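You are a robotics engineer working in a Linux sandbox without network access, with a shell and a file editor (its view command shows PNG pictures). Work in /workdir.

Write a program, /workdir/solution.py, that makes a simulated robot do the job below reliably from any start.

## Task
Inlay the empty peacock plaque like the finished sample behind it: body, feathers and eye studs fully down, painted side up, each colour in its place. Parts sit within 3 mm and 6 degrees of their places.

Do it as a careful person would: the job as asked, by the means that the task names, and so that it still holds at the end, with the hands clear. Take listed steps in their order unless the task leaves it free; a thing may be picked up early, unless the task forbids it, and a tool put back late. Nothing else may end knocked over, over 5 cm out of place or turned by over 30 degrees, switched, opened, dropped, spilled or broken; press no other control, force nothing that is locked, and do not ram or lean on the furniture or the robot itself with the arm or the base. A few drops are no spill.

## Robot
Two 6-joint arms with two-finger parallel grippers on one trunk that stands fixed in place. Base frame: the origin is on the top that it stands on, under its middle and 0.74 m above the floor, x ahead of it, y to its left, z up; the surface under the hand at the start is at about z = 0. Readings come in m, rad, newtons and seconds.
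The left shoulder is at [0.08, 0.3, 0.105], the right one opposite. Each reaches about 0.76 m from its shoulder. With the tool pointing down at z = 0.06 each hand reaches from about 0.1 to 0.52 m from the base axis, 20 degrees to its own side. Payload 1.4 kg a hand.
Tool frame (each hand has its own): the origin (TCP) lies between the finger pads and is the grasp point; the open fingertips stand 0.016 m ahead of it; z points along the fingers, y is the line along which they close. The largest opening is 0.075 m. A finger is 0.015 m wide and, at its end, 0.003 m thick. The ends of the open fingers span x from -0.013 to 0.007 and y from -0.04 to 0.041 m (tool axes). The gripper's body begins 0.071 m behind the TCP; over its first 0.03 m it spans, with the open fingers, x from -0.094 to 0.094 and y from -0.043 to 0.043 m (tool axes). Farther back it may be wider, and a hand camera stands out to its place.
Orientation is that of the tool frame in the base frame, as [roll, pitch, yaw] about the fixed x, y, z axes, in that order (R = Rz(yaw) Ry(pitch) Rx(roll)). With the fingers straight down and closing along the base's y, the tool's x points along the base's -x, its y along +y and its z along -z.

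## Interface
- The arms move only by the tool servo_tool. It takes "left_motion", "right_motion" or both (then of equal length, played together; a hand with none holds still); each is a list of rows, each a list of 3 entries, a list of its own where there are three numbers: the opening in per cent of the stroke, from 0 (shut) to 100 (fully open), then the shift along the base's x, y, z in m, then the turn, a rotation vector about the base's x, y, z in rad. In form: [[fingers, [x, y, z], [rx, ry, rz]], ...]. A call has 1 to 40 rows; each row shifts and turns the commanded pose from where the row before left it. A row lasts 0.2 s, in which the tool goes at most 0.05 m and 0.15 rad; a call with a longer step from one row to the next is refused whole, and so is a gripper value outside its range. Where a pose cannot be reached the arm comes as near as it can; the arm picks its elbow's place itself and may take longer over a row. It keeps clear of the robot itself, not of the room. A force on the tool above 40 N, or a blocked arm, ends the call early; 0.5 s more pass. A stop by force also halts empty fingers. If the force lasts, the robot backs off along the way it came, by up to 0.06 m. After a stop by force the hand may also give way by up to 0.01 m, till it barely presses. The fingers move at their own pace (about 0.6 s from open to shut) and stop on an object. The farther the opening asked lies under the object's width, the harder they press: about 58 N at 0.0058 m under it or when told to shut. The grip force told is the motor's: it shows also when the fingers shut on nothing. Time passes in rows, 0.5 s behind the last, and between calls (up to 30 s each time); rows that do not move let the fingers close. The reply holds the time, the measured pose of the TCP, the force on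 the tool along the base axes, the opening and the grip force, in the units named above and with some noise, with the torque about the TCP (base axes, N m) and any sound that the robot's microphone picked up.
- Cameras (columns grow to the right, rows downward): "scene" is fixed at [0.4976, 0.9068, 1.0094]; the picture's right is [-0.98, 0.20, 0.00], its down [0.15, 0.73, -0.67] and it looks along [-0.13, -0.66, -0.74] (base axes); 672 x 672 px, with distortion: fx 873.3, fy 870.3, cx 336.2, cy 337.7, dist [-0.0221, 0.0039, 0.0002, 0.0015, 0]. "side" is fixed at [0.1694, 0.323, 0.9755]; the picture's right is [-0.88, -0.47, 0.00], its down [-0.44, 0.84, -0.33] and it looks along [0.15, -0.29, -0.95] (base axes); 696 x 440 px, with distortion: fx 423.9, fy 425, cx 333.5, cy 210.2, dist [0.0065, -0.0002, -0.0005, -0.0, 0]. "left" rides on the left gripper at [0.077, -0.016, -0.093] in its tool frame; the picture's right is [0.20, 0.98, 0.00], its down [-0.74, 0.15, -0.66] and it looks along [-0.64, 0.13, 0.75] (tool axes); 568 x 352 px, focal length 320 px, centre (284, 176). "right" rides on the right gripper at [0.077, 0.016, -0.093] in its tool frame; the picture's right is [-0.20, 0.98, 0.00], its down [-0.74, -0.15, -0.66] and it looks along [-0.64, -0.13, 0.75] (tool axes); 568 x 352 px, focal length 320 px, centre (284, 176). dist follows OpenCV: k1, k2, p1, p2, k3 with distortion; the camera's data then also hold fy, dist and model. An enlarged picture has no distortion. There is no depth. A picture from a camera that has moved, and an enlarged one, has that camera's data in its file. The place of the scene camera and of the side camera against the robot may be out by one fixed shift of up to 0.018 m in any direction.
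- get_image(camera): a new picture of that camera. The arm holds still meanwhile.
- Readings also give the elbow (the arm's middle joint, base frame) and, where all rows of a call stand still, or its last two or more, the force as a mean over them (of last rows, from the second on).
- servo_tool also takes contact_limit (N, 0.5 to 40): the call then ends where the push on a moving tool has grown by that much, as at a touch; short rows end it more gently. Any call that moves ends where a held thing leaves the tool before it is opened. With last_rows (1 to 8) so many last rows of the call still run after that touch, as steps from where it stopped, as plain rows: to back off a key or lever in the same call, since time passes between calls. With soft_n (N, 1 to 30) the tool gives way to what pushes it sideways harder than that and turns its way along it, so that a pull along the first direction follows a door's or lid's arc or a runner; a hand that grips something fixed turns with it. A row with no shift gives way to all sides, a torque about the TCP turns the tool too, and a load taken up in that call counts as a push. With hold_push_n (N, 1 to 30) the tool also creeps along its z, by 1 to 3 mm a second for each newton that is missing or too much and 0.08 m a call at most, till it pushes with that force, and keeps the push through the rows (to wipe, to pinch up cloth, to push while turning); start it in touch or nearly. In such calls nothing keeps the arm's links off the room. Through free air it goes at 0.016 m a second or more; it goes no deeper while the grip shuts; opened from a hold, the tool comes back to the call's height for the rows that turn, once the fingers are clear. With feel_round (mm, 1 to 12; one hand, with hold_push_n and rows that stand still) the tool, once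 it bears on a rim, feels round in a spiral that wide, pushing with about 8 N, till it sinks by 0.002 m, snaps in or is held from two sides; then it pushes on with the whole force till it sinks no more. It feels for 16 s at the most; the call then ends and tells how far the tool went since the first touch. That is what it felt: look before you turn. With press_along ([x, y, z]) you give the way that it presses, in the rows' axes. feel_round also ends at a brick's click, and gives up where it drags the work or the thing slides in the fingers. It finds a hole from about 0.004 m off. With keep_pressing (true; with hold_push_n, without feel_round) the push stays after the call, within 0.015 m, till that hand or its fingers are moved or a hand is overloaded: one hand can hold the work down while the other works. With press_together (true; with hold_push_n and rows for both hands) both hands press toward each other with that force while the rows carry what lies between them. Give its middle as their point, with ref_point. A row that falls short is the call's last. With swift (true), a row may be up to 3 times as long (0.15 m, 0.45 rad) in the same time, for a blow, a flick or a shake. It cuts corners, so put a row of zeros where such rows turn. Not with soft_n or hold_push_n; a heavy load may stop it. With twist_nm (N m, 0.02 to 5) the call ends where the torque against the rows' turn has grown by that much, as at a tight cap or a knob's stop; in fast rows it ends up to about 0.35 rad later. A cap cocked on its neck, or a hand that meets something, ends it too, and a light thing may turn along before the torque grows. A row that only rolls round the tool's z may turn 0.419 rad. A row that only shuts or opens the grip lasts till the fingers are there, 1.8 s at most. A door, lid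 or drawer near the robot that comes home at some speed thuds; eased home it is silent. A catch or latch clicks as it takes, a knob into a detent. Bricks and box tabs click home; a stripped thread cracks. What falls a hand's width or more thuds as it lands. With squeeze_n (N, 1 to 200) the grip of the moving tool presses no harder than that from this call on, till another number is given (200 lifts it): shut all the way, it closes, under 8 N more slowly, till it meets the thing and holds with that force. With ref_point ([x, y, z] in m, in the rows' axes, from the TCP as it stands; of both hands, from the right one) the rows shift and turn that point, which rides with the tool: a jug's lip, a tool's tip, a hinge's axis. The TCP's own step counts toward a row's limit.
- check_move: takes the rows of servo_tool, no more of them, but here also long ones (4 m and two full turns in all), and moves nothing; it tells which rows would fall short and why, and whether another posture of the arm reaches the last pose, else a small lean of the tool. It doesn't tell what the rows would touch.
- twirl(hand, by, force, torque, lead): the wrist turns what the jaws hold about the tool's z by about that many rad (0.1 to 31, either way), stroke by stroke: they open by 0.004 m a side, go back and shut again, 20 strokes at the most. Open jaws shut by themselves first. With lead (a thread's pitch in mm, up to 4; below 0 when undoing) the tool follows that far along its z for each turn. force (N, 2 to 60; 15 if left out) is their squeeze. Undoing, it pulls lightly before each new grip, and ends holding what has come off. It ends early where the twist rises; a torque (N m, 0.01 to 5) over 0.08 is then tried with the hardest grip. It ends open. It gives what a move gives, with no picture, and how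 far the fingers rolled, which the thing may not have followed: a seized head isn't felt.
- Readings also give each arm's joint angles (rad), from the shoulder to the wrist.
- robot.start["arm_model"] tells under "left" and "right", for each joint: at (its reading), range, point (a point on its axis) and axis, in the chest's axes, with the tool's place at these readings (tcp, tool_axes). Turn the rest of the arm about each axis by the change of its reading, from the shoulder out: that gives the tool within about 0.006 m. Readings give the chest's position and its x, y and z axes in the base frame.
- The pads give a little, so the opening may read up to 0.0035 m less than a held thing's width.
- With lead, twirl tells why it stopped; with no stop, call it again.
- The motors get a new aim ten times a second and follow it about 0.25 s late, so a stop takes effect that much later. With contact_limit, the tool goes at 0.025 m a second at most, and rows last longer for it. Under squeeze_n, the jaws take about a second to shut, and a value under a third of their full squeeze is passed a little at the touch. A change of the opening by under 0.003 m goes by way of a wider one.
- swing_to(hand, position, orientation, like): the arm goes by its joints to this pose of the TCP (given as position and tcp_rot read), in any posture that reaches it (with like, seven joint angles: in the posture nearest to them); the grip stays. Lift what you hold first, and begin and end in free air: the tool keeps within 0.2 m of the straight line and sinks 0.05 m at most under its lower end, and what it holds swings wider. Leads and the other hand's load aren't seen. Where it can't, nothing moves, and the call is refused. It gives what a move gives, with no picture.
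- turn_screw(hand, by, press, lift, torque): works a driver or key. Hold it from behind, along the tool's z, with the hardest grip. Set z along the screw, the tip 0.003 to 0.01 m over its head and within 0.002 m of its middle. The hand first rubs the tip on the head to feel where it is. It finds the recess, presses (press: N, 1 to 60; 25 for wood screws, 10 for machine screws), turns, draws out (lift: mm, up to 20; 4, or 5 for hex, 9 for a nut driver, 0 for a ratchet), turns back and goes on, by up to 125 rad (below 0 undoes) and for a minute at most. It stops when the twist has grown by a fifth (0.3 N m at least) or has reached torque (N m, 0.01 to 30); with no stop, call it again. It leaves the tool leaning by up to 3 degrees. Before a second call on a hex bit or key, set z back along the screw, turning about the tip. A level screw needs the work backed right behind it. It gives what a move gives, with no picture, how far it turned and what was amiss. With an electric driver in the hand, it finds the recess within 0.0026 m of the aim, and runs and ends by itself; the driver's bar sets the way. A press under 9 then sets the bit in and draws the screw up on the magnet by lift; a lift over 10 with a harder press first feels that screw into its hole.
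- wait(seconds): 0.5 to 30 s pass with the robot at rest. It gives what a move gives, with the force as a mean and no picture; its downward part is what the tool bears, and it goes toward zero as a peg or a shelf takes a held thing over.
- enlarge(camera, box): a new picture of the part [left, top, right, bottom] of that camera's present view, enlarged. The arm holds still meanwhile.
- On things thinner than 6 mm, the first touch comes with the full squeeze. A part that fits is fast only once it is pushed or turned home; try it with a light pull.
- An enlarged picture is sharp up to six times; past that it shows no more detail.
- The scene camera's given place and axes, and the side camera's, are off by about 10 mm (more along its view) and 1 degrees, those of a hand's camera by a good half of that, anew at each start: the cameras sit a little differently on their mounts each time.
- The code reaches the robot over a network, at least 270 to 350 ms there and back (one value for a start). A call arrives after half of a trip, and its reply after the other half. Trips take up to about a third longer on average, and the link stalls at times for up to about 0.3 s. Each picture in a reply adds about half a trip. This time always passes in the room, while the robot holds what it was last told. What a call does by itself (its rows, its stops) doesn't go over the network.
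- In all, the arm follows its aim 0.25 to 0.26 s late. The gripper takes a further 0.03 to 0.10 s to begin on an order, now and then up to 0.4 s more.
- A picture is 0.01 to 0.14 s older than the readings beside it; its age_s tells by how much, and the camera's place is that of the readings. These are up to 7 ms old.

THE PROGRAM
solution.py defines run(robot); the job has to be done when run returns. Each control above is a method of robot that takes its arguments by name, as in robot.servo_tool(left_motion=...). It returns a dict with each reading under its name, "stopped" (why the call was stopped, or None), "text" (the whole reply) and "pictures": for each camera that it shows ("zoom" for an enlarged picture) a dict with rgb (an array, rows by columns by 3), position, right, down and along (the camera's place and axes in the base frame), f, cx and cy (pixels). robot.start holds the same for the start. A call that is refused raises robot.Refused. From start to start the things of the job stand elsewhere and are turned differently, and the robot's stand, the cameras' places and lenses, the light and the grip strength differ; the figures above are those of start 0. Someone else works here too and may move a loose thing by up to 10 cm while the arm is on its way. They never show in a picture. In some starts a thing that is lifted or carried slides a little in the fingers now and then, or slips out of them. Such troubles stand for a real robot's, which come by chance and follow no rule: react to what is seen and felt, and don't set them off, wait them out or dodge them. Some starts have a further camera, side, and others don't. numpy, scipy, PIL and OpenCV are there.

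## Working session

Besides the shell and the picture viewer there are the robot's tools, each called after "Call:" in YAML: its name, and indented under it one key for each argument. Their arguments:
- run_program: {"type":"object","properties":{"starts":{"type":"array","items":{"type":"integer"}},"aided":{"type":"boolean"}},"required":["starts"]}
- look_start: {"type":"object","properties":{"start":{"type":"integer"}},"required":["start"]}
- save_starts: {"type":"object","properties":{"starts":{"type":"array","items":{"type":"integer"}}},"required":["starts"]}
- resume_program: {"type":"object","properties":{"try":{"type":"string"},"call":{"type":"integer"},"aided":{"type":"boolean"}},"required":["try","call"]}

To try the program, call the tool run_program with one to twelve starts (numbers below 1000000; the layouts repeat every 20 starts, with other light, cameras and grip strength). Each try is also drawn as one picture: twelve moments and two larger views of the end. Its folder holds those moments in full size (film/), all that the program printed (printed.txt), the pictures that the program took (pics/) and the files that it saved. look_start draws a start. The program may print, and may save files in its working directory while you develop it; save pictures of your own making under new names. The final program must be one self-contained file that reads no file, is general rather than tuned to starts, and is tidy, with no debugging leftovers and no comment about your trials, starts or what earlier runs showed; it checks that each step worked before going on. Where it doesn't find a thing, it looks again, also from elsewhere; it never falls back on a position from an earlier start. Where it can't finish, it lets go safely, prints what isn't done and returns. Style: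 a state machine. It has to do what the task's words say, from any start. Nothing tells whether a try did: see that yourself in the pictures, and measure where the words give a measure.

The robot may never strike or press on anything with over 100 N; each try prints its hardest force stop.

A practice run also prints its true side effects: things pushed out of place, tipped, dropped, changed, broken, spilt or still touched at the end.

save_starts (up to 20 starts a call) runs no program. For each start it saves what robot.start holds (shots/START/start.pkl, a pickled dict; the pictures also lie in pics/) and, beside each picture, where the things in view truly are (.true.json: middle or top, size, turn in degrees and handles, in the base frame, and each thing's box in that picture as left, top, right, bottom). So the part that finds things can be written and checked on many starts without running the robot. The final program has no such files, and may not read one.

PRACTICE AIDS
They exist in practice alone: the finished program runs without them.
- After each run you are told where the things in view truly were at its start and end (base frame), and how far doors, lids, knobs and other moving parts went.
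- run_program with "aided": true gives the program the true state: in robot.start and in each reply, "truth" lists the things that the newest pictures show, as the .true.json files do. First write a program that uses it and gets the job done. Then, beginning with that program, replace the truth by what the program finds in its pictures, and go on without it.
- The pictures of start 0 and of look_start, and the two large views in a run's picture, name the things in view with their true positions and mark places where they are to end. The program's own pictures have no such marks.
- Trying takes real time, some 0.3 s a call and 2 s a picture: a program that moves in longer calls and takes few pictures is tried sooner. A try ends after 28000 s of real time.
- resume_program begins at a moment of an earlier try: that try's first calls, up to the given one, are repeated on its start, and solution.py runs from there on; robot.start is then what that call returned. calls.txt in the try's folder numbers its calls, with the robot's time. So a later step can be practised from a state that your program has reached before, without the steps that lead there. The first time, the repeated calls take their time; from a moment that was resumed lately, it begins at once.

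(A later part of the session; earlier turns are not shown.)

```bash
cd /workdir && cat src/e_room.py src/f_arm.py
```

```text
# ----------------------------------------------------------------------------- collisions

JIG = Prism([rectangle(-0.08, 0.174, -0.175, 0.175)], 19 * MM)
SLAB = Prism([PLAQUE_LOOPS[0][:, :2]], 17 * MM)
SAMPLE_SLAB = Prism([PLAQUE_LOOPS[0][:, :2]], 0.06)
SAMPLE_STAND = Prism([rectangle(-0.075, 0.09, -0.115, 0.115)], 0.06)
MAST = Prism([circle(0.05)], 0.8)
ARM_FOOT = Prism([circle(0.04)], 0.14)
ARM_PLATE = Prism([rectangle(-0.04, 0.04, -0.102, 0.102)], 3 * MM)
UNKNOWN_HEIGHT = 0.115


def _finger_balls():
    balls = []
    for z in np.array([15.6, 9, 1.5, -5, -13, -23, -34]) * MM:
        x0, x1, y0, y1 = (np.interp(z, FINGER[:, 0], column) for column in FINGER[:, 1:].T)
        balls += [[x, y, z, 0] for x in np.linspace(x0, x1, 2 + int((x1 - x0) / 0.016)) for y in (y0, y1)]
    balls += [[x, 0.013, -0.046, 0.011] for x in (-0.046, -0.024, -0.002)]
    return np.array(balls + [[x, 0.015, -0.062, 0.014] for x in (-0.081, -0.055, -0.03, -0.005)])


FINGER_BALLS = _finger_balls()
HAND_BALLS = np.array([[x, y, -0.078, 0.017] for x in (-0.08, -0.044, -0.008) for y in (-0.03, 0, 0.03)]
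                      + [[-0.044, 0, z, 0.037] for z in (-0.115, -0.145)]
                      + [[x, 0, -0.12, 0.012] for x in (0.0, 0.025, 0.05)])


def hand_balls(arm, gap):
    """Spheres (x, y, z, radius) that stand for the fingers, the gripper and its camera."""
    finger = FINGER_BALLS + [0, gap / 2, 0, 0]
    camera = [*apply(arm.told_mount, np.array([0, 0, -0.011])), 0.022]
    return np.vstack([finger, finger * [1, -1, 1, 1], HAND_BALLS, camera])


def link_balls(links):
    """Spheres along the upper arm, the forearm and the wrist."""
    shoulder, elbow, pitch, swing = (link[..., None, :3, 3] for link in links[:4])
    shares = np.linspace(0.2, 1, 5)[:, None]
    centres = np.concatenate([shoulder + shares * (elbow - shoulder), elbow + shares * (pitch - elbow), swing], -2)
    return np.concatenate([centres, np.full(centres.shape[:-1] + (1,), 0.046)], -1)


def placed(pose, balls):
    centres = apply(pose, balls[:, :3])
    return np.concatenate([centres, np.broadcast_to(balls[:, 3:], centres.shape[:-1] + (1,))], -1)


def ball_gap(first, second):
    """Least distance between two sets of spheres, for each of a stack of sets."""
    offsets = first[..., :, None, :3] - second[..., None, :, :3]
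    return (norm(offsets, axis=-1) - first[..., :, None, 3] - second[..., None, :, 3]).min((-1, -2))


def self_gap(arm, links, hand):
    """How far the hand stays from where the robot would refuse to bring it nearer its own arm."""
    shoulder, elbow = (link[..., None, :3, 3] for link in links[:2])
    column = np.broadcast_to(arm.foot * np.c_[np.ones((3, 2)), [0.25, 0.6, 1]], shoulder.shape[:-2] + (3, 3))
    centres = np.concatenate([column, shoulder + np.linspace(0, 0.8, 7)[:, None] * (elbow - shoulder)], -2)
    pillar = np.concatenate([centres, np.full(centres.shape[:-1] + (1,), 0.047)], -1)
    return np.minimum(ball_gap(hand[..., ::3, :], pillar), ball_gap(hand[..., -15:-4, :], pillar) - 0.02)


@dataclass(eq=False)
class Part:
    """A body, feather or stud: where it was last seen, and the seat that it fills, if any."""

    paint: str
    pose: np.ndarray
    quality: int = 0
    seat: object = None
    setbacks: int = 0

    @property
    def shape(self):
        return SHAPE_OF[self.paint]

    @property
    def middle(self):
        return apply(self.pose, self.shape.centre)


class Clutter:
    """Map of the table. Whatever is neither bare nor a known thing counts as a tall heap."""

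    CELL = 5 * MM
    CORNER = np.array([-0.25, -0.8])

    def __init__(self):
        x, y = np.meshgrid(np.arange(220), np.arange(320))
        self.points = np.stack([x, y, 0 * x], -1) * self.CELL + [*self.CORNER, 0]
        self.known = np.zeros(x.shape, bool)

    def add(self, cells):
        self.known |= cells
        self.__dict__.pop("field", None)

    def explain(self, shape, pose, margin):
        self.add(shape.outside(apply(inv(pose), self.points)) < margin)

    def take(self, view, things):
        """Enter the bare table in a view, and the strips of it that the known things hide."""
        near = norm(self.points - view.eye, axis=-1) < min(0.6, view.eye[2] / 0.3)
        points = self.points[near]
        bare = sample(view.paint("table"), view.project(points)) > 0.5
        near[near] = view.sees(points) & (bare | hidden(view, points, things, 4 * MM))
        self.add(near)

    @cached_property
    def field(self):
        heaps = cv2.morphologyEx(np.uint8(~self.known), cv2.MORPH_OPEN, np.ones((5, 5)))
        return self.CELL * np.clip(signed_distance(heaps), -100, 100)

    def distance(self, points):
        beside = sample(self.field, (points[..., :2] - self.CORNER) / self.CELL, -1.0)
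        flank = (points[..., 2] - 0.03 + 2 * beside) / math.sqrt(5)
        return np.maximum.reduce([beside, flank, points[..., 2] - UNKNOWN_HEIGHT])


class Room:
    """Everything that the arms must keep clear of."""

    FAR = 0.04     # clearances are not told apart beyond this

    def __init__(self, arms):
        self.arms = arms
        self.parts = []
        self.clutter = Clutter()
        self.robot = [(MAST, shift(0.01))] + [(shape, shift(*arm.foot[:2])) for arm in arms
                                              for shape in (ARM_FOOT, ARM_PLATE)]
        self.jig = []
        self.sample = [(Prism([rectangle(0.49, 0.8, -0.2, 0.45)], 0.26), shift())]
        for shape, pose in self.robot:
            self.clutter.explain(shape, pose, 0.02)

    def set_plaque(self, plaque):
        self.jig = [(JIG, plaque @ shift(0, 0, -PLAQUE_TOP)), (SLAB, plaque @ shift(0, 0, -SLAB.height))]
        self.clutter.explain(*self.jig[0], 0.015)

    def set_sample(self, pose):
        footing = shift(*pose[:2, 3]) @ turn("z", math.atan2(-pose[0, 1], pose[1, 1]))
        self.sample = [(SAMPLE_SLAB, pose @ shift(0, 0, -0.03)), (SAMPLE_STAND, footing)]
        self.clutter.add((np.abs(apply(inv(footing), self.clutter.points)[..., :2]) < [0.09, 0.17]).all(-1))

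    def things(self, but=()):
        """Shapes and poses of the parts."""
        return [(part.shape, part.pose) for part in self.parts if part not in but]

    def gap(self, balls, but=()):
        """Distance of each sphere from the nearest thing on the table."""
        points, radii = balls[..., :3].reshape(-1, 3), balls[..., 3].ravel()
        gaps = np.minimum(self.clutter.distance(points), 0.71 - points[:, 0]) - radii
        for shape, pose in self.jig + self.sample + self.robot + self.things(but):
            top = apply(pose, shape.corners)[:, 2].max()
            near = np.flatnonzero(points[:, 2] - radii < top + self.FAR)
            local = apply(inv(pose), points[near])
            close = np.abs(local[:, :2]).max(1) - radii[near] < shape.radius + self.FAR
            near = near[close]
            gaps[near] = np.minimum(gaps[near], shape.distance(local[close]) - radii[near])
        return np.minimum(gaps, self.FAR).reshape(balls.shape[:-1])

    def clearance(self, arm, joints, gap, but=(), load=None, with_partner=True):
        """Least distance of the arm, and of the points of its load, from anything, for each posture."""
        links = arm.links(joints)
        hand = placed(links[-1], hand_balls(arm, gap))
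        balls = [hand, link_balls(links)[..., 4:, :]]
        if load is not None:
            balls.append(placed(links[-1], np.c_[load, np.zeros(len(load))]))
        balls = np.concatenate(balls, -2)
        least = np.minimum(self.gap(balls, but), balls[..., 2] - balls[..., 3]).min(-1)
        own = self_gap(arm, links, hand)
        least = np.minimum(least, np.where(own > 0, self.FAR, own))
        if with_partner:
            partner = next(other for other in self.arms if other is not arm)
            least = np.minimum(least, ball_gap(balls[..., ::2, :], partner.balls()) - 0.03)
        return least


# --------------------------------------------------------------------------------- motion

SQUEEZE = 30.0     # newtons
PARKED = np.array([0.6, -0.45, -0.05, -0.25, 0.0, 0.0])


class Setback(Exception):
    """A step did not work out."""


class Arm(Kinematics):
    """One arm with its gripper and camera. Every move starts from the latest readings."""

    def __init__(self, robot, name, side):
        super().__init__(side)
        self.robot, self.name = robot, name
        self.white, self.calibrated = np.ones(3), False
        self.parked = PARKED * [side, 1, 1, 1, 1, 1]
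        self.opening = STROKE
        self.refused = []
        self.partner = None
        self.note(robot.start)

    def note(self, reply):
        self.told = shift(*reply[f"{self.name}_position"])
        self.told[:3, :3] = Rotation.from_euler("xyz", reply[f"{self.name}_tcp_rot"]).as_matrix()
        self.gap = reply[f"{self.name}_finger_gap"]

    @property
    def posture(self):
        return self.joints(self.told) + self.offsets

    @property
    def pose(self):
        return self.tool(self.posture)

    def balls(self):
        links = self.links(self.posture)
        return np.vstack([link_balls(links), placed(links[-1], hand_balls(self, self.gap))[::2]])

    def rows(self, path, reach, twist):
        """Rows that lead from the present pose along a path of postures, no longer than given."""
        poses = np.concatenate([self.told[None], self.tool(path - self.offsets)])
        steps = vector_of(inv(poses[:-1]) @ poses[1:])
        lengths = np.maximum(norm(steps[:, :3], axis=1) / reach, norm(steps[:, 3:], axis=1) / twist)
        marks = np.concatenate([[0], np.cumsum(lengths + 1e-9)])
        stops = np.interp(np.linspace(0, marks[-1], math.ceil(marks[-1]) + 1), marks, np.arange(len(marks)))
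        index = np.minimum(np.int32(stops), len(steps) - 1)
        stops = poses[index] @ pose_of(steps[index] * (stops - index)[:, None])
        turns = Rotation.from_matrix(stops[1:, :3, :3] @ np.swapaxes(stops[:-1, :3, :3], 1, 2)).as_rotvec()
        return [[100 * self.opening / STROKE, move.tolist(), spin.tolist()]
                for move, spin in zip(np.diff(stops[:, :3, 3], axis=0), turns)]

    def still(self, count):
        return [[100 * self.opening / STROKE, [0, 0, 0], [0, 0, 0]]] * count

    def servo(self, rows, **options):
        """Play rows; returns why they ended early, or None."""
        for first in range(0, len(rows), 40):
            reply = self.robot.servo_tool(**{f"{self.name}_motion": rows[first:first + 40]}, **options)
            self.note(reply)
            reason = reply["stopped"] or next((key for key in reply if "out of reach" in key), None)
            if reason:
                return reason
        return None

    def follow(self, path, pace=0.04, **options):
        """Follow a path of postures at the given length of row; returns why it ended early, or None."""
        if not np.isfinite(path).all():
            raise Setback("a pose is out of reach")
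        return self.servo(self.rows(path, pace, min(0.135, 4 * pace)) + self.still(1), **options)

    def line_to(self, pose):
        return self.joints(between(self.pose, pose, np.linspace(0, 1, 9)[1:]))

    def move_to(self, pose, tolerance=2 * MM, pace=0.02, tries=3):
        """Go straight to a pose through free air, and make up for what the soft joints fall short."""
        for _ in range(tries):
            reason = self.follow(self.line_to(pose), pace)
            if reason:
                raise Setback(f"the {self.name} arm was stopped: {reason}")
            error = vector_of(inv(pose) @ self.pose)
            if norm(error[:3]) + 0.04 * norm(error[3:]) < tolerance:
                break

    def can_follow(self, path):
        """Ask the robot whether the path keeps clear of its own body."""
        for reach in (0.08, 0.2, 0.5):
            rows = self.rows(path, reach, 3 * reach)
            if len(rows) <= 40:
                break
        return "fall short" not in self.robot.check_move(**{f"{self.name}_motion": rows})["text"]

    def set_opening(self, opening):
        self.opening = min(opening, STROKE)
        self.servo(self.still(3), squeeze_n=SQUEEZE)

    def look(self, points=None):
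        """Take a picture; given points, enlarge the part of it around them."""
        if points is None:
            picture = self.robot.get_image(camera=self.name)["pictures"][self.name]
        else:
            local = apply(inv(self.pose @ self.mount), points)
            pixels = local[:, :2] / np.maximum(local[:, 2:], 0.02) * FOCAL + PICTURE / 2
            half = PICTURE / 2 * np.clip((np.ptp(pixels, axis=0) / PICTURE).max(), 0.25, 0.95)
            middle = np.clip((pixels.min(0) + pixels.max(0)) / 2, half, PICTURE - half)
            box = [round(value) for value in (*(middle - half), *(middle + half))]
            picture = self.robot.enlarge(camera=self.name, box=box)["pictures"]["zoom"]
        view = View(self, picture, self.gap)
        view.robot = np.vstack([self.partner.balls(), link_balls(self.links(self.posture))[:6]])
        return view
```

```bash
cd /workdir && cat src/g_planning.py
```

```text
# ------------------------------------------------------------------------------- planning

TRAVEL_MARGIN = 14 * MM
LOOK_HEIGHT = 0.055        # of the hand over its grip, when it looks at a part
CLEAR_HEIGHT = 0.02        # of the hand over its grip, at which the fingertips clear the part
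SLANTS = {BODY: np.array([0, 35, -35]) * DEG, FEATHER: np.array([0, 17, -17]) * DEG, STUD: [0.0]}
GRIP_WIDTH = {BODY: 46 * MM, FEATHER: 42 * MM, STUD: 20 * MM}
TIP_HEIGHT = {BODY: 10 * MM, FEATHER: 10 * MM, STUD: 21.5 * MM}     # of the fingertips over a part's base
PICK_SPARE, RELEASE_SPARE = 7 * MM, 3 * MM                          # between an open finger and the part
TILTS = np.array([-50, -42, -35, -28, -22, -16, -8, 0, 10, 20]) * DEG
SPINS = turn("z", np.arange(0, 360, 15) * DEG)


def joint_path(*postures):
    """Postures at short, even steps along straight lines in joint space."""
    legs = [np.linspace(a, b, 2 + int(np.abs(b - a).max() / 0.04))[1:] for a, b in zip(postures, postures[1:])]
    return np.concatenate([postures[:1]] + legs)


def is_clear(room, arm, path, margin, **options):
    """Whether a path keeps the margin; near its ends it need only be as clear as they are."""
    if (arm.slack(path) < min(0.01, arm.slack(path[0]))).any():
        return False
    gaps = room.clearance(arm, path, max(arm.gap, arm.opening), **options)
    tcp = arm.tool(path)[:, :3, 3]
    needed = [gaps[end] - 2 * MM + 0.25 * norm(tcp - tcp[end], axis=1) for end in (0, -1)]
    return bool((gaps >= np.minimum(margin, np.minimum(*needed))).all())


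def route(room, arm, start, goal, **options):
    """A clear path between two postures, by way of raised ones if need be."""
    margin = TRAVEL_MARGIN if arm.calibrated else 2 * TRAVEL_MARGIN
    random = np.random.default_rng(0)
    paths = [joint_path(start, goal)]
    for lift in np.arange(1, 60) * 0.012:
        raised = np.array([0, -0.6, -0.6, 0, 0, 0]) * lift
        stray = random.normal(0, 0.4 * lift, (2, 6))
        vias = np.array([start, goal]) + raised + stray, (start + goal)[None] / 2 + raised + stray[:1]
        paths += [joint_path(start, *np.clip(via, JOINT_LOW + 0.12, JOINT_HIGH - 0.12), goal) for via in vias]
    for path in paths:
        if is_clear(room, arm, path, margin, **options):
            return path
    raise Setback(f"the {arm.name} arm finds no clear way")


def carry_route(room, arm, part, in_hand, goal):
    """Legs of a clear path that takes a held part to the pose, as low and level as can be."""
    options = dict(but=[part], load=apply(in_hand, part.shape.corners[::2]))
    start = arm.pose @ in_hand
    for height in (0.046, 0.054, 0.066, 0.08, 0.1, 0.12):
        ends = [shift(0, 0, max(0, height - pose[2, 3])) @ pose @ inv(in_hand) for pose in (start, goal)]
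        postures = arm.joints(np.array(ends))
        if (arm.slack(postures) < 0.01).any():
            continue
        free = joint_path(*postures)
        level = arm.tool(free) @ in_hand
        level = upright(level, np.linspace(level[0], level[-1], len(level))[:, 2, :3]) @ level
        level[:, :2, 3] = (arm.tool(free) @ in_hand)[:, :2, 3]
        level[:, 2, 3] = np.linspace(*(end @ in_hand for end in ends), len(level))[:, 2, 3]
        for path in (arm.joints(level @ inv(in_hand)), free):
            if (arm.slack(path) > 0.01).all() and room.clearance(arm, path, arm.gap, **options).min() > 11 * MM:
                return path
    if (arm.slack(postures) < 0.01).any():
        postures = arm.joints(shift(0, 0, 0.03) @ np.array([start, goal]) @ inv(in_hand))
    return route(room, arm, *postures, **options)


def upright(pose, up=(0.0, 0.0, 1.0)):
    """The least rotation after which the pose's own direction `up` points upward."""
    now = unit((pose[..., :3, :3] @ np.asarray(up)[..., None])[..., 0])
    axis = np.cross(now, [0, 0, 1.0])
    vector = unit(axis) * np.arctan2(norm(axis, axis=-1), now[..., 2])[..., None]
    return pose_of(np.concatenate([0 * vector, vector], -1))


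class Viewpoints:
    """A stock of postures from which an arm's camera can look at the table."""

    def __init__(self, arm):
        low, high = [-1.5, -0.9, -0.85, -1.3, -0.8, -1.9], [1.5, 0.9, 0.7, -0.15, 0.8, 1.9]
        postures = np.random.default_rng(1).uniform(low, high, (25000, 6))
        tools = arm.tool(postures)
        keep = (np.abs(tools[:, 2, 3] - 0.22) < 0.13) & (tools[:, 2, 2] < -0.45) & (tools[:, 0, 3] > 0.08)
        self.arm, self.postures = arm, postures[keep]
        self.cameras = tools[keep] @ arm.told_mount
        self.free = np.zeros(PICTURE[::-1], np.float32)
        self.free[14:-14, 14:-14] = 1
        for rings in finger_rings(STROKE):
            local = apply(inv(arm.told_mount), rings[1:].reshape(-1, 3))
            hull = cv2.convexHull(np.int32(local[:, :2] / local[:, 2:] * FOCAL + PICTURE / 2))
            cv2.fillConvexPoly(self.free, hull, 0)
            cv2.polylines(self.free, [hull], True, 0, 30)

    def coverage(self, points, farthest=0.45, normal=(0, 0, 1.0)):
        """For each posture, which of the points it shows from near enough and not too flat."""
        local = apply(inv(self.cameras), points)
        pixels = local[..., :2] / np.maximum(local[..., 2:], 0.01) * FOCAL + PICTURE / 2
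        distance = norm(local, axis=-1)
        height = (self.cameras[:, :3, 3] @ normal)[:, None] - points @ normal
        return (sample(self.free, pixels) > 0.5) & (distance < farthest) & (height > 0.55 * distance)

    def visit(self, room, merits, tried):
        """Go to the best clear posture unlike those tried; returns whether there was one."""
        arm = self.arm
        merits = merits / max(merits.max(), 1e-9) * (1 - 0.04 * np.abs(self.postures - arm.posture).max(1))
        for posture in tried:
            merits = merits * ramp(np.abs(self.postures - posture).max(1), 0.15, 0.5)
        best = np.argsort(-merits)[:400]
        best = best[merits[best] > 0.01]
        margin = 1.4 * TRAVEL_MARGIN if arm.calibrated else 2.2 * TRAVEL_MARGIN
        clear = best[room.clearance(arm, self.postures[best], STROKE) > margin] if len(best) else best
        for posture in self.postures[clear[:6]]:
            tried.append(posture)
            try:
                travel(room, arm, posture)
                return True
            except Setback:
                continue
        return False


def travel(room, arm, goal):
    """Move an empty hand to a posture."""
    path = route(room, arm, arm.posture, goal)
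    if tight(arm, path) and not arm.can_follow(path):
        raise Setback(f"the {arm.name} arm would meet itself")
    reason = arm.follow(path[1:], 0.045)
    if reason:
        raise Setback(f"the {arm.name} arm was stopped: {reason}")


def tight(arm, path):
    """Whether the hand comes so near its own arm that the robot should be asked first."""
    links = arm.links(path)
    return bool(((self_gap(arm, links, placed(links[-1], hand_balls(arm, arm.opening))) < 0.025)
                 | (path[:, 2] > 0.62)).any())


def fingertips_at(hands, x, height):
    """Hand orientations made into poses with the fingers' lowest few millimetres over x, at that height."""
    zs = np.linspace(FINGER[-1, 0], FINGER[-2, 0], 12)
    edges = np.array([[np.interp(z, FINGER[:, 0], FINGER[:, side]), 0, z] for z in zs for side in (1, 2)])
    heights = apply(hands, edges)[..., 2]
    low = heights < heights.min(1, keepdims=True) + 7 * MM
    middles = apply(hands, ((edges * low[..., None]).sum(1) / low.sum(1)[:, None])[:, None])[:, 0]
    return shift(x - middles[:, 0], -middles[:, 1], height - heights.min(1)) @ hands


def grips(shape):
    """Tool poses in a part's frame, their tilts about the closing line, and their slants in plan."""
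    slants, flips, tilts = grid(SLANTS[shape], [0.0] if shape is STUD else [0.0, math.pi], TILTS)
    hands = turn("z", slants + flips) @ turn("y", math.pi + tilts)
    return fingertips_at(hands, -2 * MM * (shape is FEATHER), TIP_HEIGHT[shape]), tilts, slants


def within_reach(arm, pose):
    """The pose, moved toward or away from the arm's foot as far as it takes to be reached."""
    outward = unit(pose[:2, 3] - arm.foot[:2])
    moves = np.array(sorted(np.arange(-0.1, 0.1, 0.005), key=abs))
    poses = shift(*np.outer(outward, moves)) @ pose
    return poses[(arm.slack(arm.joints(poses)) > 0.05).argmax()]


def tool_costs(room, arm, tools, opening, but):
    """What it costs to bring the hand down to each of the poses; infinite where it cannot be done."""
    postures = arm.joints(shift(0, 0, 4 * MM) @ tools)
    slack = np.minimum(arm.slack(postures), arm.slack(arm.joints(shift(0, 0, CLEAR_HEIGHT) @ tools)))
    usable = slack > 0.05
    for refused in arm.refused:
        usable &= np.abs(np.nan_to_num(postures) - refused).max(-1) > 0.12
    costs = np.full(usable.shape, np.inf)
    if usable.any():
        postures = postures[usable]
        gaps = room.clearance(arm, postures, opening, but, with_partner=False)
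        body_gaps = room.gap(placed(arm.tool(postures), hand_balls(arm, 0)[-15:]), but).min(-1)
        costs[usable] = np.where(gaps > 3.5 * MM, 0, np.inf) + (
            2 * ramp(gaps, 6 * MM, 3.5 * MM) + 2 * ramp(body_gaps, 18 * MM, 4 * MM)
            + ramp(slack[usable], 0.2, 0.05) + ramp(postures[:, 2], 0.55, 0.9) + 2 * ramp(postures[:, 2], -0.6, -1.05)
            + 0.05 * np.abs(postures[:, 5]))
    return costs


def grip_costs(room, arm, part, poses, spare):
    """The cost of each grip on a part at each of the poses, with so much room beside each finger.

    A stud can be gripped from any side: the best side counts, and is returned too.
    """
    sides = SPINS if part.shape is STUD else SPINS[:1]
    tools = (poses[:, None] @ sides)[:, :, None] @ grips(part.shape)[0]
    costs = tool_costs(room, arm, tools, GRIP_WIDTH[part.shape] + 2 * spare, [part])
    return costs.min(1), sides[costs.argmin(1)]


def staging_poses(room, part):
    """Free places on the table where a part can be put down to be gripped anew."""
    x, y = grid(np.arange(0.12, 0.5, 0.015), np.arange(-0.4, 0.41, 0.015))
    spots = np.c_[x, y, np.full(len(x), 5 * MM), np.full(len(x), part.shape.radius - 0.015)]
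    roomy = room.gap(spots, [part])
    feet = np.array([norm(spots[:, :2] - arm.foot[:2], axis=1) for arm in room.arms])
    rank = np.abs(feet.min(0) - 0.32) + 0.5 * feet.max(0) - 3 * roomy
    chosen = []
    for index in np.argsort(rank):
        if roomy[index] > 0.02 and len(chosen) < 12 and all(norm(spots[index, :2] - c) > 0.055 for c in chosen):
            chosen.append(spots[index, :2])
    headings = SPINS[:1] if part.shape is STUD else SPINS[::2]
    poses = [shift(*spot) @ spin @ shift(*-part.shape.centre[:2]) for spot in chosen for spin in headings]
    return np.array(poses).reshape(-1, 4, 4)


@dataclass
class Transfer:
    """One carry: the arm, its grip in the part's frame, and the pose in which it leaves the part."""

    arm: Arm
    grip: np.ndarray
    goal: np.ndarray
    kind: str      # "seat", "stage" or "drag"
    cost: float


def plan_transfer(room, part, seat):
    """The first carry of the cheapest way to bring a part to the seat's pose, or None."""
    hands, tilts, slants = grips(part.shape)
    awkward = (tilts / (30 * DEG)) ** 2 + 1.0 * (slants != 0)
    picks = [grip_costs(room, arm, part, part.pose[None], PICK_SPARE) for arm in room.arms]
    places = [grip_costs(room, arm, part, seat[None], RELEASE_SPARE) for arm in room.arms]
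    pick = np.array([costs[0] for costs, _ in picks]) + awkward
    place = np.array([costs[0] for costs, _ in places]) + 3 * awkward + 50 * ramp(-tilts, 26 * DEG, 60 * DEG)
    onward, stop = place, np.full(place.shape, -1)
    stages = staging_poses(room, part) if (pick + place).min() > 4 else []
    if len(stages):
        stops = [grip_costs(room, arm, part, stages, PICK_SPARE) for arm in room.arms]
        there = np.array([costs for costs, _ in stops])
        for _ in range(2):
            through = there + 3 + (there + awkward + onward[:, None]).min((0, 2))[:, None]
            onward, stop = np.minimum(place, through.min(1)), np.where(place <= through.min(1), -1, through.argmin(1))
    total = pick + onward
    side, grip = np.unravel_index(total.argmin(), total.shape)
    if not np.isfinite(total[side, grip]):
        return None
    index = stop[side, grip]
    stance = picks[side][1][0, grip]
    goal = seat @ places[side][1][0, grip] if index < 0 else stages[index] @ stops[side][1][index, grip]
    return Transfer(room.arms[side], stance @ hands[grip], goal @ inv(stance), "seat" if index < 0 else "stage",
                    total[side, grip])


def plan_drag(room, part):
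    """A way to pull a feather that cannot be gripped to a better place by its hole, or None."""
    spins, tilts = grid(np.arange(0, 360, 15) * DEG, np.array([-35, -25, -15, -5, 5]) * DEG)
    hooks = fingertips_at(turn("z", spins) @ turn("y", math.pi + tilts), 0, FEATHER.height - 7 * MM)
    options = []
    for pull in 0.06 * SPINS[:, :3, 0]:
        sweep = shift(*np.outer(pull, [0.5, 1])) @ part.pose
        corners = placed(sweep, np.c_[FEATHER.corners, np.zeros(len(FEATHER.corners))])
        roomy = room.gap(corners + [0, 0, 4 * MM, 0], [part]).min()
        away = [norm(sweep[-1, :2, 3] - arm.foot[:2]) for arm in room.arms]
        for arm in room.arms if roomy > 0 else []:
            costs = tool_costs(room, arm, np.array([part.pose, *sweep])[:, None] @ hooks, 0, [part]).max(0)
            costs += (tilts / (30 * DEG)) ** 2 + 100 * abs(min(away) - 0.3) + 4 * ramp(roomy, 0.02, 0)
            options.append(Transfer(arm, hooks[costs.argmin()], sweep[-1], "drag", costs.min()))
    return min((option for option in options if np.isfinite(option.cost)), key=lambda o: o.cost, default=None)
```

```bash
cd /workdir && cat src/h_job.py
```

```text
# ------------------------------------------------------------------------------- the job

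class State(Enum):
    FIND_PLAQUE = auto()
    CALIBRATE = auto()
    READ_SAMPLE = auto()
    SURVEY = auto()
    CHOOSE = auto()
    APPROACH = auto()
    DRAG = auto()
    GRIP = auto()
    CARRY = auto()
    SET_DOWN = auto()
    ALIGN = auto()
    INSERT = auto()
    RELEASE = auto()
    CHECK = auto()
    SEARCH = auto()
    RECOVER = auto()
    INSPECT = auto()
    FINISH = auto()


@dataclass(eq=False)
class Seat:
    """A place in the plaque, the paint that belongs there, and for a stud the feather's seat."""

    name: str
    paint: str
    place: np.ndarray
    host: "Seat" = None
    part: Part = None

    @property
    def depth(self):
        return FEATHER.height if self.host else POCKET_DEPTH


IN_HAND_SPREAD = np.array([2.5 * MM, 0.6 * MM, 2.5 * MM, 1.5 * DEG, 4 * DEG, 3 * DEG])     # in the tool's axes
LANDMARK_SPREAD = np.array([3 * MM, 3 * MM, 2 * MM, 0.6 * DEG, 0.6 * DEG, 1.5 * DEG])
MOST_SETBACKS = 40


class Job:
    """The state machine. Each state is a method that returns the next state."""

    def __init__(self, robot):
        self.arms = [Arm(robot, "left", 1), Arm(robot, "right", -1)]
        self.arms[0].partner, self.arms[1].partner = self.arms[::-1]
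        self.viewpoints = {arm: Viewpoints(arm) for arm in self.arms}
        self.room = Room(self.arms)
        self.plaque = shift(0.32, 0.08, PLAQUE_TOP)
        self.seats = []
        self.part = self.seat = self.transfer = self.in_hand = None
        self.setbacks = self.surveys = 0

    def run(self):
        state = State.FIND_PLAQUE
        while state:
            state = self.step(state)

    def step(self, state):
        try:
            return getattr(self, state.name.lower())()
        except Setback as setback:
            print(f"{state.name.lower()}: {setback}")
            self.setbacks += 1
            if state is State.FINISH:
                return None
            return State.RECOVER if self.seats and self.setbacks <= MOST_SETBACKS else State.FINISH

    # Helpers shared by the states.

    def park(self, arm):
        if np.abs(arm.posture - arm.parked).max() > 0.15:
            travel(self.room, arm, arm.parked)

    def use(self, arm):
        self.park(arm.partner)
        self.arm = arm

    def look_from(self, arm, merits, tried):
        """A view from the best of the arm's viewpoints not yet tried, or None."""
        self.use(arm)
        arm.opening = STROKE
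        return arm.look() if self.viewpoints[arm].visit(self.room, merits, tried) else None

    def looks_at(self, points, most, farthest=0.45):
        """Views from either arm that between them show the points, until all have been shown."""
        cover = {arm: self.viewpoints[arm].coverage(points, farthest) for arm in self.arms}
        tried = {arm: [] for arm in self.arms}
        unseen = np.ones(len(points), bool)
        for _ in range(most):
            merits = {arm: cover[arm][:, unseen].sum(1) * (1 if arm is self.arm else 0.6) for arm in cover}
            arm = max(merits, key=lambda arm: merits[arm].max(), default=None)
            if arm is None or merits[arm].max() <= 0.015 * len(points):
                return
            view = self.look_from(arm, merits[arm], tried[arm])
            if view is None:
                del cover[arm]
                continue
            unseen &= ~(view.sees(points) & (norm(points - view.eye, axis=1) < farthest + 0.03))
            yield view

    def screens(self, but=()):
        """Everything known that can hide a part."""
        face = self.plaque @ shift(0, 0, -POCKET_DEPTH)
        return [self.room.jig[0], (PLAQUE_FACE, face)] + self.room.sample + self.room.things(but)

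    def observe(self, view):
        """Bring the loose parts and the map of the table up to date with a view."""
        room = self.room
        held = [self.part] if self.in_hand is not None else []
        for part in [part for part in room.parts if part.seat is None and part not in held]:
            if is_gone(view, part, self.screens([part])):
                room.parts.remove(part)
        for paint in SHAPE_OF:
            for fit in detect_parts(view, paint, self.screens()):
                found = Part(paint, fit.pose, fit.count)
                twin = next((part for part in room.parts if part not in held and part.seat is None
                             and norm(part.middle - found.middle) < 0.02), None)
                if twin is None:
                    room.parts.append(found)
                elif fit.count > 0.7 * twin.quality:
                    twin.paint, twin.pose, twin.quality = paint, fit.pose, fit.count
        room.clutter.take(view, self.screens())

    def missing(self):
        """Paints of which fewer parts are known than the plaque needs."""
        return Counter(seat.paint for seat in self.seats) - Counter(part.paint for part in self.room.parts)

    def seat_pose(self, seat):
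        return seat.host.part.pose if seat.host else self.plaque @ seat.place

    def sight_seat(self, view, seat, others):
        """The seat's pose as this view shows it, from the plaque's edges or the feather's."""
        if seat.host:
            feather = seat.host.part
            fit = fit_pose([view], FEATHER, feather.paint, feather.pose, LANDMARK_SPREAD,
                           self.screens([feather, self.part]) + others, 10)
            return fit.pose if fit.good else None
        fit = fit_pose([view], PLAQUE, "cream", self.plaque, LANDMARK_SPREAD,
                       self.room.things([self.part]) + others, 10)
        return fit.pose @ seat.place if fit.good else None

    def sight_held(self, view):
        """Measure how the part sits in the fingers; returns its pose."""
        part = self.part
        spread = np.abs(np.kron(np.eye(2), self.in_hand[:3, :3].T)) @ IN_HAND_SPREAD
        if part.shape is STUD:
            spread[5] = 0.01 * DEG
        fit = fit_pose([view], part.shape, part.paint, view.tool @ self.in_hand, spread, (), 10)
        if not fit.good:
            raise Setback("the part in the hand is not recognised")
        self.in_hand = inv(view.tool) @ fit.pose
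        return fit.pose

    def surroundings(self, pose):
        """Points that frame an enlarged picture of a stud and the feather under it, else None."""
        if self.part.shape is not STUD:
            return None
        return apply(pose, np.array(grid([-0.028, 0.028], [-0.028, 0.028], [0, STUD.height])).T)

    def rise(self, height):
        self.arm.move_to(within_reach(self.arm, shift(0, 0, height) @ self.arm.pose), 5 * MM)

    # Getting to know the table.

    def find_plaque(self):
        ahead = np.array(grid(np.arange(0.22, 0.47, 0.04), np.arange(-0.12, 0.3, 0.04), [PLAQUE_TOP])).T
        for arm in self.arms:
            self.park(arm)
        for arm in self.arms:
            merits, tried = self.viewpoints[arm].coverage(ahead, 0.5).sum(1), []
            for _ in range(4):
                view = self.look_from(arm, merits, tried)
                fit = view and find_plaque(view, self.plaque, 0.16)
                if fit and is_plaque(fit):
                    self.plaque = shift(*fit.pose[:2, 3], PLAQUE_TOP) @ turn("z", heading(fit.pose))
                    self.room.set_plaque(self.plaque)
                    return State.CALIBRATE
        raise Setback("the empty plaque is not found")

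    def calibrate(self):
        sightings = []
        for arm in (self.arm, self.arm.partner):
            sightings += self.sight_plaque(arm)
        plaque, misses = calibrate(self.arms, sightings, {}, self.plaque)
        sightings = [sighting for sighting, miss in zip(sightings, misses) if miss < 12]
        views = {arm: [view for view, _ in sightings if view.arm is arm] for arm in self.arms}
        if min(map(len, views.values())) < 4:
            raise Setback("the views of the plaque disagree")
        fingers = {arm: fit_fingers(views[arm]) for arm in self.arms}
        self.plaque, _ = calibrate(self.arms, sightings, {a: fit for a, fit in fingers.items() if fit.good}, plaque)
        self.room.set_plaque(self.plaque)
        for arm in self.arms:
            balance = CREAM / np.median(np.vstack([view.rgb[view.paint("cream") > 0.5] for view in views[arm]]), 0)
            arm.white, arm.calibrated = balance / balance[1], True
        return State.READ_SAMPLE

    def sight_plaque(self, arm):
        """Fits of the plaque from postures that differ as much as they can."""
        stock = self.viewpoints[arm]
        shown = stock.coverage(apply(self.plaque, PLAQUE.points[::20]), 0.42).mean(1)
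        merits, sightings, tried = ramp(shown, 0.3 * shown.max(), 0.7 * shown.max()), [], []
        while len(sightings) < 6 and len(tried) < 14:
            novelty = np.min([norm((stock.postures - other) * [1.5, 1.5, 1.5, 1.5, 1.5, 1], axis=1)
                              for other in tried or [arm.parked]], 0)
            view = self.look_from(arm, merits * novelty, tried)
            if view is None:
                break
            fit = find_plaque(view, self.plaque, 0.05)
            if is_plaque(fit):
                sightings.append((view, view.relative(fit)))
        return sightings

    def read_sample(self):
        pose = self.plaque @ shift(0.28, 0.04) @ SAMPLE_STANCE
        votes = np.zeros((2, len(FEATHER_SEATS), 3))
        unread = np.ones(len(FEATHER_SEATS), bool)
        tried = {arm: [] for arm in self.arms}
        for arm in [self.arm] * 3 + [self.arm.partner] * 4 + [self.arm] * 3:
            eyes = (pose @ FEATHER_SEATS @ shift(0, 0, STUD.height))[unread, :3, 3]
            points = np.vstack([apply(pose, PLAQUE_LOOPS[0]), np.repeat(eyes, 3, 0)])
            view = self.look_from(arm, self.viewpoints[arm].coverage(points, 0.5, pose[:3, 2]).sum(1), tried[arm])
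            fit = view and find_sample(view, self.plaque)
            if not fit or not fit.good or fit.count < 150:
                continue
            pose = fit.pose
            self.room.set_sample(pose)
            votes += read_sample(view, pose)
            ranked = np.sort(votes)
            unread = (ranked[..., 2] < 0.5 + 3 * ranked[..., 1]).any(0)
            if not unread.any():
                break
        else:
            raise Setback("the sample's colours cannot be read")
        feathers = [Seat(f"feather {i + 1}", FEATHER_PAINTS[choice], FEATHER_SEATS[i])
                    for i, choice in enumerate(votes[0].argmax(1))]
        studs = [Seat(f"stud {i + 1}", STUD_PAINTS[choice], FEATHER_SEATS[i], feathers[i])
                 for i, choice in enumerate(votes[1].argmax(1))]
        self.seats = [Seat("body", "blue", BODY_SEAT)] + feathers + studs
        return State.SURVEY

    def survey(self):
        wider = 0.04 * min(self.surveys, 2)
        points = np.array(grid(np.arange(0.11 - wider, 0.65, 0.03), np.arange(-0.42 - wider, 0.5 + wider, 0.03), [0.01])).T
        fixed = self.room.jig + self.room.sample + self.room.robot
        points = points[np.all([shape.distance(apply(inv(pose), points)) > 5 * MM for shape, pose in fixed], 0)]
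        self.surveys += 1
        for view in self.looks_at(points, 14, 0.42 - wider):
            self.observe(view)
            if self.surveys > 1 and not self.missing():
                break
        return State.SURVEY if self.missing() and self.surveys < 2 else State.CHOOSE

    # Bringing one part to its seat.

    def choose(self):
        """Take the body, then the feathers, then the studs, each kind in the handiest order."""
        for shape in (BODY, FEATHER, STUD):
            seats = [seat for seat in self.seats if seat.part is None and SHAPE_OF[seat.paint] is shape
                     and (seat.host is None or seat.host.part)]
            seats.sort(key=lambda seat: (seat is not self.seat, -self.arm.side * seat.place[1, 3]))
            for seat in seats:
                options = []
                for part in self.room.parts:
                    if part.paint == seat.paint and part.seat is None and part.setbacks < 8:
                        transfer = plan_transfer(self.room, part, self.seat_pose(seat))
                        if transfer is None and shape is FEATHER:
                            transfer = plan_drag(self.room, part)
                        if transfer:
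                            options.append((transfer.cost + part.setbacks, part, transfer))
                if options:
                    _, self.part, self.transfer = min(options, key=lambda option: option[0])
                    self.seat = seat
                    return State.APPROACH
        return State.SURVEY if self.missing() and self.surveys < 6 else State.INSPECT

    def approach(self):
        """Look at the part from just above the grip."""
        arm, part = self.transfer.arm, self.part
        self.use(arm)
        planned = part.pose
        arm.opening = GRIP_WIDTH[part.shape] + 2 * PICK_SPARE
        travel(self.room, arm, arm.joints(within_reach(arm, shift(0, 0, LOOK_HEIGHT) @ planned @ self.transfer.grip)))
        view = arm.look()
        self.observe(view)
        spread = resting_spread(part.shape, part.pose, 4 * MM, 5 * DEG)
        fit = fit_pose([view], part.shape, part.paint, part.pose, spread, self.screens([part]), 8)
        if part not in self.room.parts or not fit.good:
            print(f"the {part.paint} part is not where it was")
            return State.SEARCH
        part.pose, part.quality = fit.pose, fit.count
        if norm(apply(fit.pose, part.shape.corners) - apply(planned, part.shape.corners), axis=1).max() > 0.012:
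            return State.CHOOSE
        path = arm.line_to(part.pose @ self.transfer.grip)
        if (arm.slack(path) < 0).any() or tight(arm, path) and not arm.can_follow(path):
            arm.refused.append(arm.joints(planned @ self.transfer.grip))
            return State.CHOOSE
        return State.DRAG if self.transfer.kind == "drag" else State.GRIP

    def reach_down(self):
        arm, pose = self.arm, self.part.pose @ self.transfer.grip
        arm.move_to(shift(0, 0, CLEAR_HEIGHT) @ pose, 1.5 * MM)
        reason = arm.follow(arm.line_to(pose), 0.01, contact_limit=15)
        if reason:
            raise Setback(f"the fingers met something: {reason}")
        arm.move_to(pose, 2 * MM, tries=2) if norm(arm.pose[:3, 3] - pose[:3, 3]) > 2 * MM else None

    def drag(self):
        arm, part = self.arm, self.part
        arm.set_opening(0)
        self.reach_down()
        pull = shift(*(self.transfer.goal - part.pose)[:2, 3])
        arm.follow(arm.line_to(pull @ arm.pose), 0.008)
        part.pose, part.quality = pull @ part.pose, 0
        part.setbacks += 1
        self.rise(CLEAR_HEIGHT)
        self.rise(LOOK_HEIGHT - CLEAR_HEIGHT)
        return State.SEARCH

    def grip(self):
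        arm, part = self.arm, self.part
        self.reach_down()
        arm.set_opening(0)
        if abs(arm.gap - GRIP_WIDTH[part.shape] + 3 * MM) > 6 * MM:
            raise Setback("the fingers did not close on the part")
        self.in_hand = inv(arm.pose) @ part.pose
        self.in_hand[1, 3] = inv(self.transfer.grip)[1, 3]
        arm.move_to(shift(0, 0, CLEAR_HEIGHT) @ arm.pose, 5 * MM, 0.01)
        return State.CARRY

    def carry(self):
        arm, transfer = self.arm, self.transfer
        hover = shift(0, 0, 9 * MM + (self.seat.depth if transfer.kind == "seat" else 0)) @ transfer.goal
        path = carry_route(self.room, arm, self.part, self.in_hand, hover)
        arm.move_to(arm.tool(path[0]), 5 * MM)
        reason = arm.follow(path[1:], 0.025)
        if reason:
            raise Setback(f"the carry was stopped: {reason}")
        arm.move_to(hover @ inv(self.in_hand), 2 * MM, 0.01)
        return State.ALIGN if transfer.kind == "seat" else State.SET_DOWN

    def set_down(self):
        arm = self.arm
        self.sight_held(arm.look())
        arm.move_to(shift(0, 0, 5 * MM) @ self.transfer.goal @ inv(self.in_hand), 1.5 * MM, 0.01)
        arm.follow(arm.line_to(shift(0, 0, -8 * MM) @ arm.pose), 0.003, contact_limit=6)
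        self.let_go()
        return State.CHOOSE

    def let_go(self):
        arm, part = self.arm, self.part
        part.pose, part.quality = arm.pose @ self.in_hand, 0
        arm.set_opening(GRIP_WIDTH[part.shape] + 2 * RELEASE_SPARE)
        self.in_hand = None
        arm.move_to(shift(0, 0, CLEAR_HEIGHT) @ arm.pose, 5 * MM, 0.01)
        self.rise(LOOK_HEIGHT - CLEAR_HEIGHT)

    def align(self):
        """Steer the part over its seat by what one picture shows of both."""
        arm, part, seat = self.arm, self.part, self.seat
        for _ in range(9):
            view = arm.look(self.surroundings(arm.pose @ self.in_hand @ shift(0, 0, -8 * MM)))
            held = self.sight_held(view)
            target = self.sight_seat(view, seat, [(part.shape, held)])
            if target is None:
                raise Setback("the seat is not recognised")
            if part.shape is STUD:
                target = target @ turn("z", heading(inv(target) @ held))
            base = at_height(part.shape.loops[0], 0)
            misses = apply(inv(target) @ held, base) - base
            aside, over = norm(misses[:, :2], axis=1).max(), misses[:, 2].min() - seat.depth
            self.target = target
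            if aside < 0.5 * MM and over < 4.5 * MM:
                break
            wanted = target @ shift(0, 0, seat.depth + (2.5 * MM if aside < 4 * MM else 5 * MM))
            arm.move_to(wanted @ inv(held) @ arm.pose, 0.4 * MM, 0.004)
        self.over = over
        return State.INSERT

    def insert(self):
        arm, seat = self.arm, self.seat
        start = arm.pose
        way = self.over + seat.depth
        arm.follow(arm.line_to(shift(0, 0, -way) @ start), 0.002, contact_limit=10)
        left = way - (start[2, 3] - arm.pose[2, 3])
        print("left to go", left)
        if left > seat.depth - 4 * MM:
            arm.move_to(start, 1 * MM, 0.004)
            self.part.setbacks += 1
            if self.part.setbacks > 5:
                raise Setback("the part does not go in")
            return State.ALIGN
        return State.RELEASE

    def release(self):
        self.let_go()
        return State.CHECK

    def check(self):
        arm, part, seat = self.arm, self.part, self.seat
        view = arm.look(self.surroundings(self.seat_pose(seat)))
        target = self.sight_seat(view, seat, [(part.shape, part.pose)])
        if target is None:
            raise Setback("the seat is not recognised")
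        spread = np.array([1 * MM, 1 * MM, 5 * MM, 3 * DEG, 3 * DEG, 1 * DEG])
        fit = fit_pose([view], part.shape, part.paint, target, spread, self.screens([part]), 6)
        error = inv(target) @ fit.pose
        print("seated", vector_of(error) * 1000, fit.support)
        part.pose = self.seat_pose(seat) @ shift(*error[:2, 3]) @ turn("z", heading(error))
        part.seat, seat.part = seat, part
        return State.CHOOSE

    def search(self):
        """Look around the place where the part was last known to be."""
        part = self.part
        if part in self.room.parts:
            self.room.parts.remove(part)
        points = at_height(np.vstack([circle(radius, 12) for radius in (0.02, 0.06, 0.1, 0.13)]), 0.01)
        for view in self.looks_at(points + [*part.middle[:2], 0], 5, 0.38):
            self.observe(view)
            if part.paint not in self.missing():
                return State.CHOOSE
        return State.SURVEY

    def recover(self):
        return State.FINISH

    def inspect(self):
        return State.FINISH

    def finish(self):
        for seat in self.seats:
            if seat.part is None:
                print(f"not done: the {seat.paint} {seat.name}")
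        for arm in self.arms:
            self.park(arm)
        return None


def run(robot):
    Job(robot).run()
```

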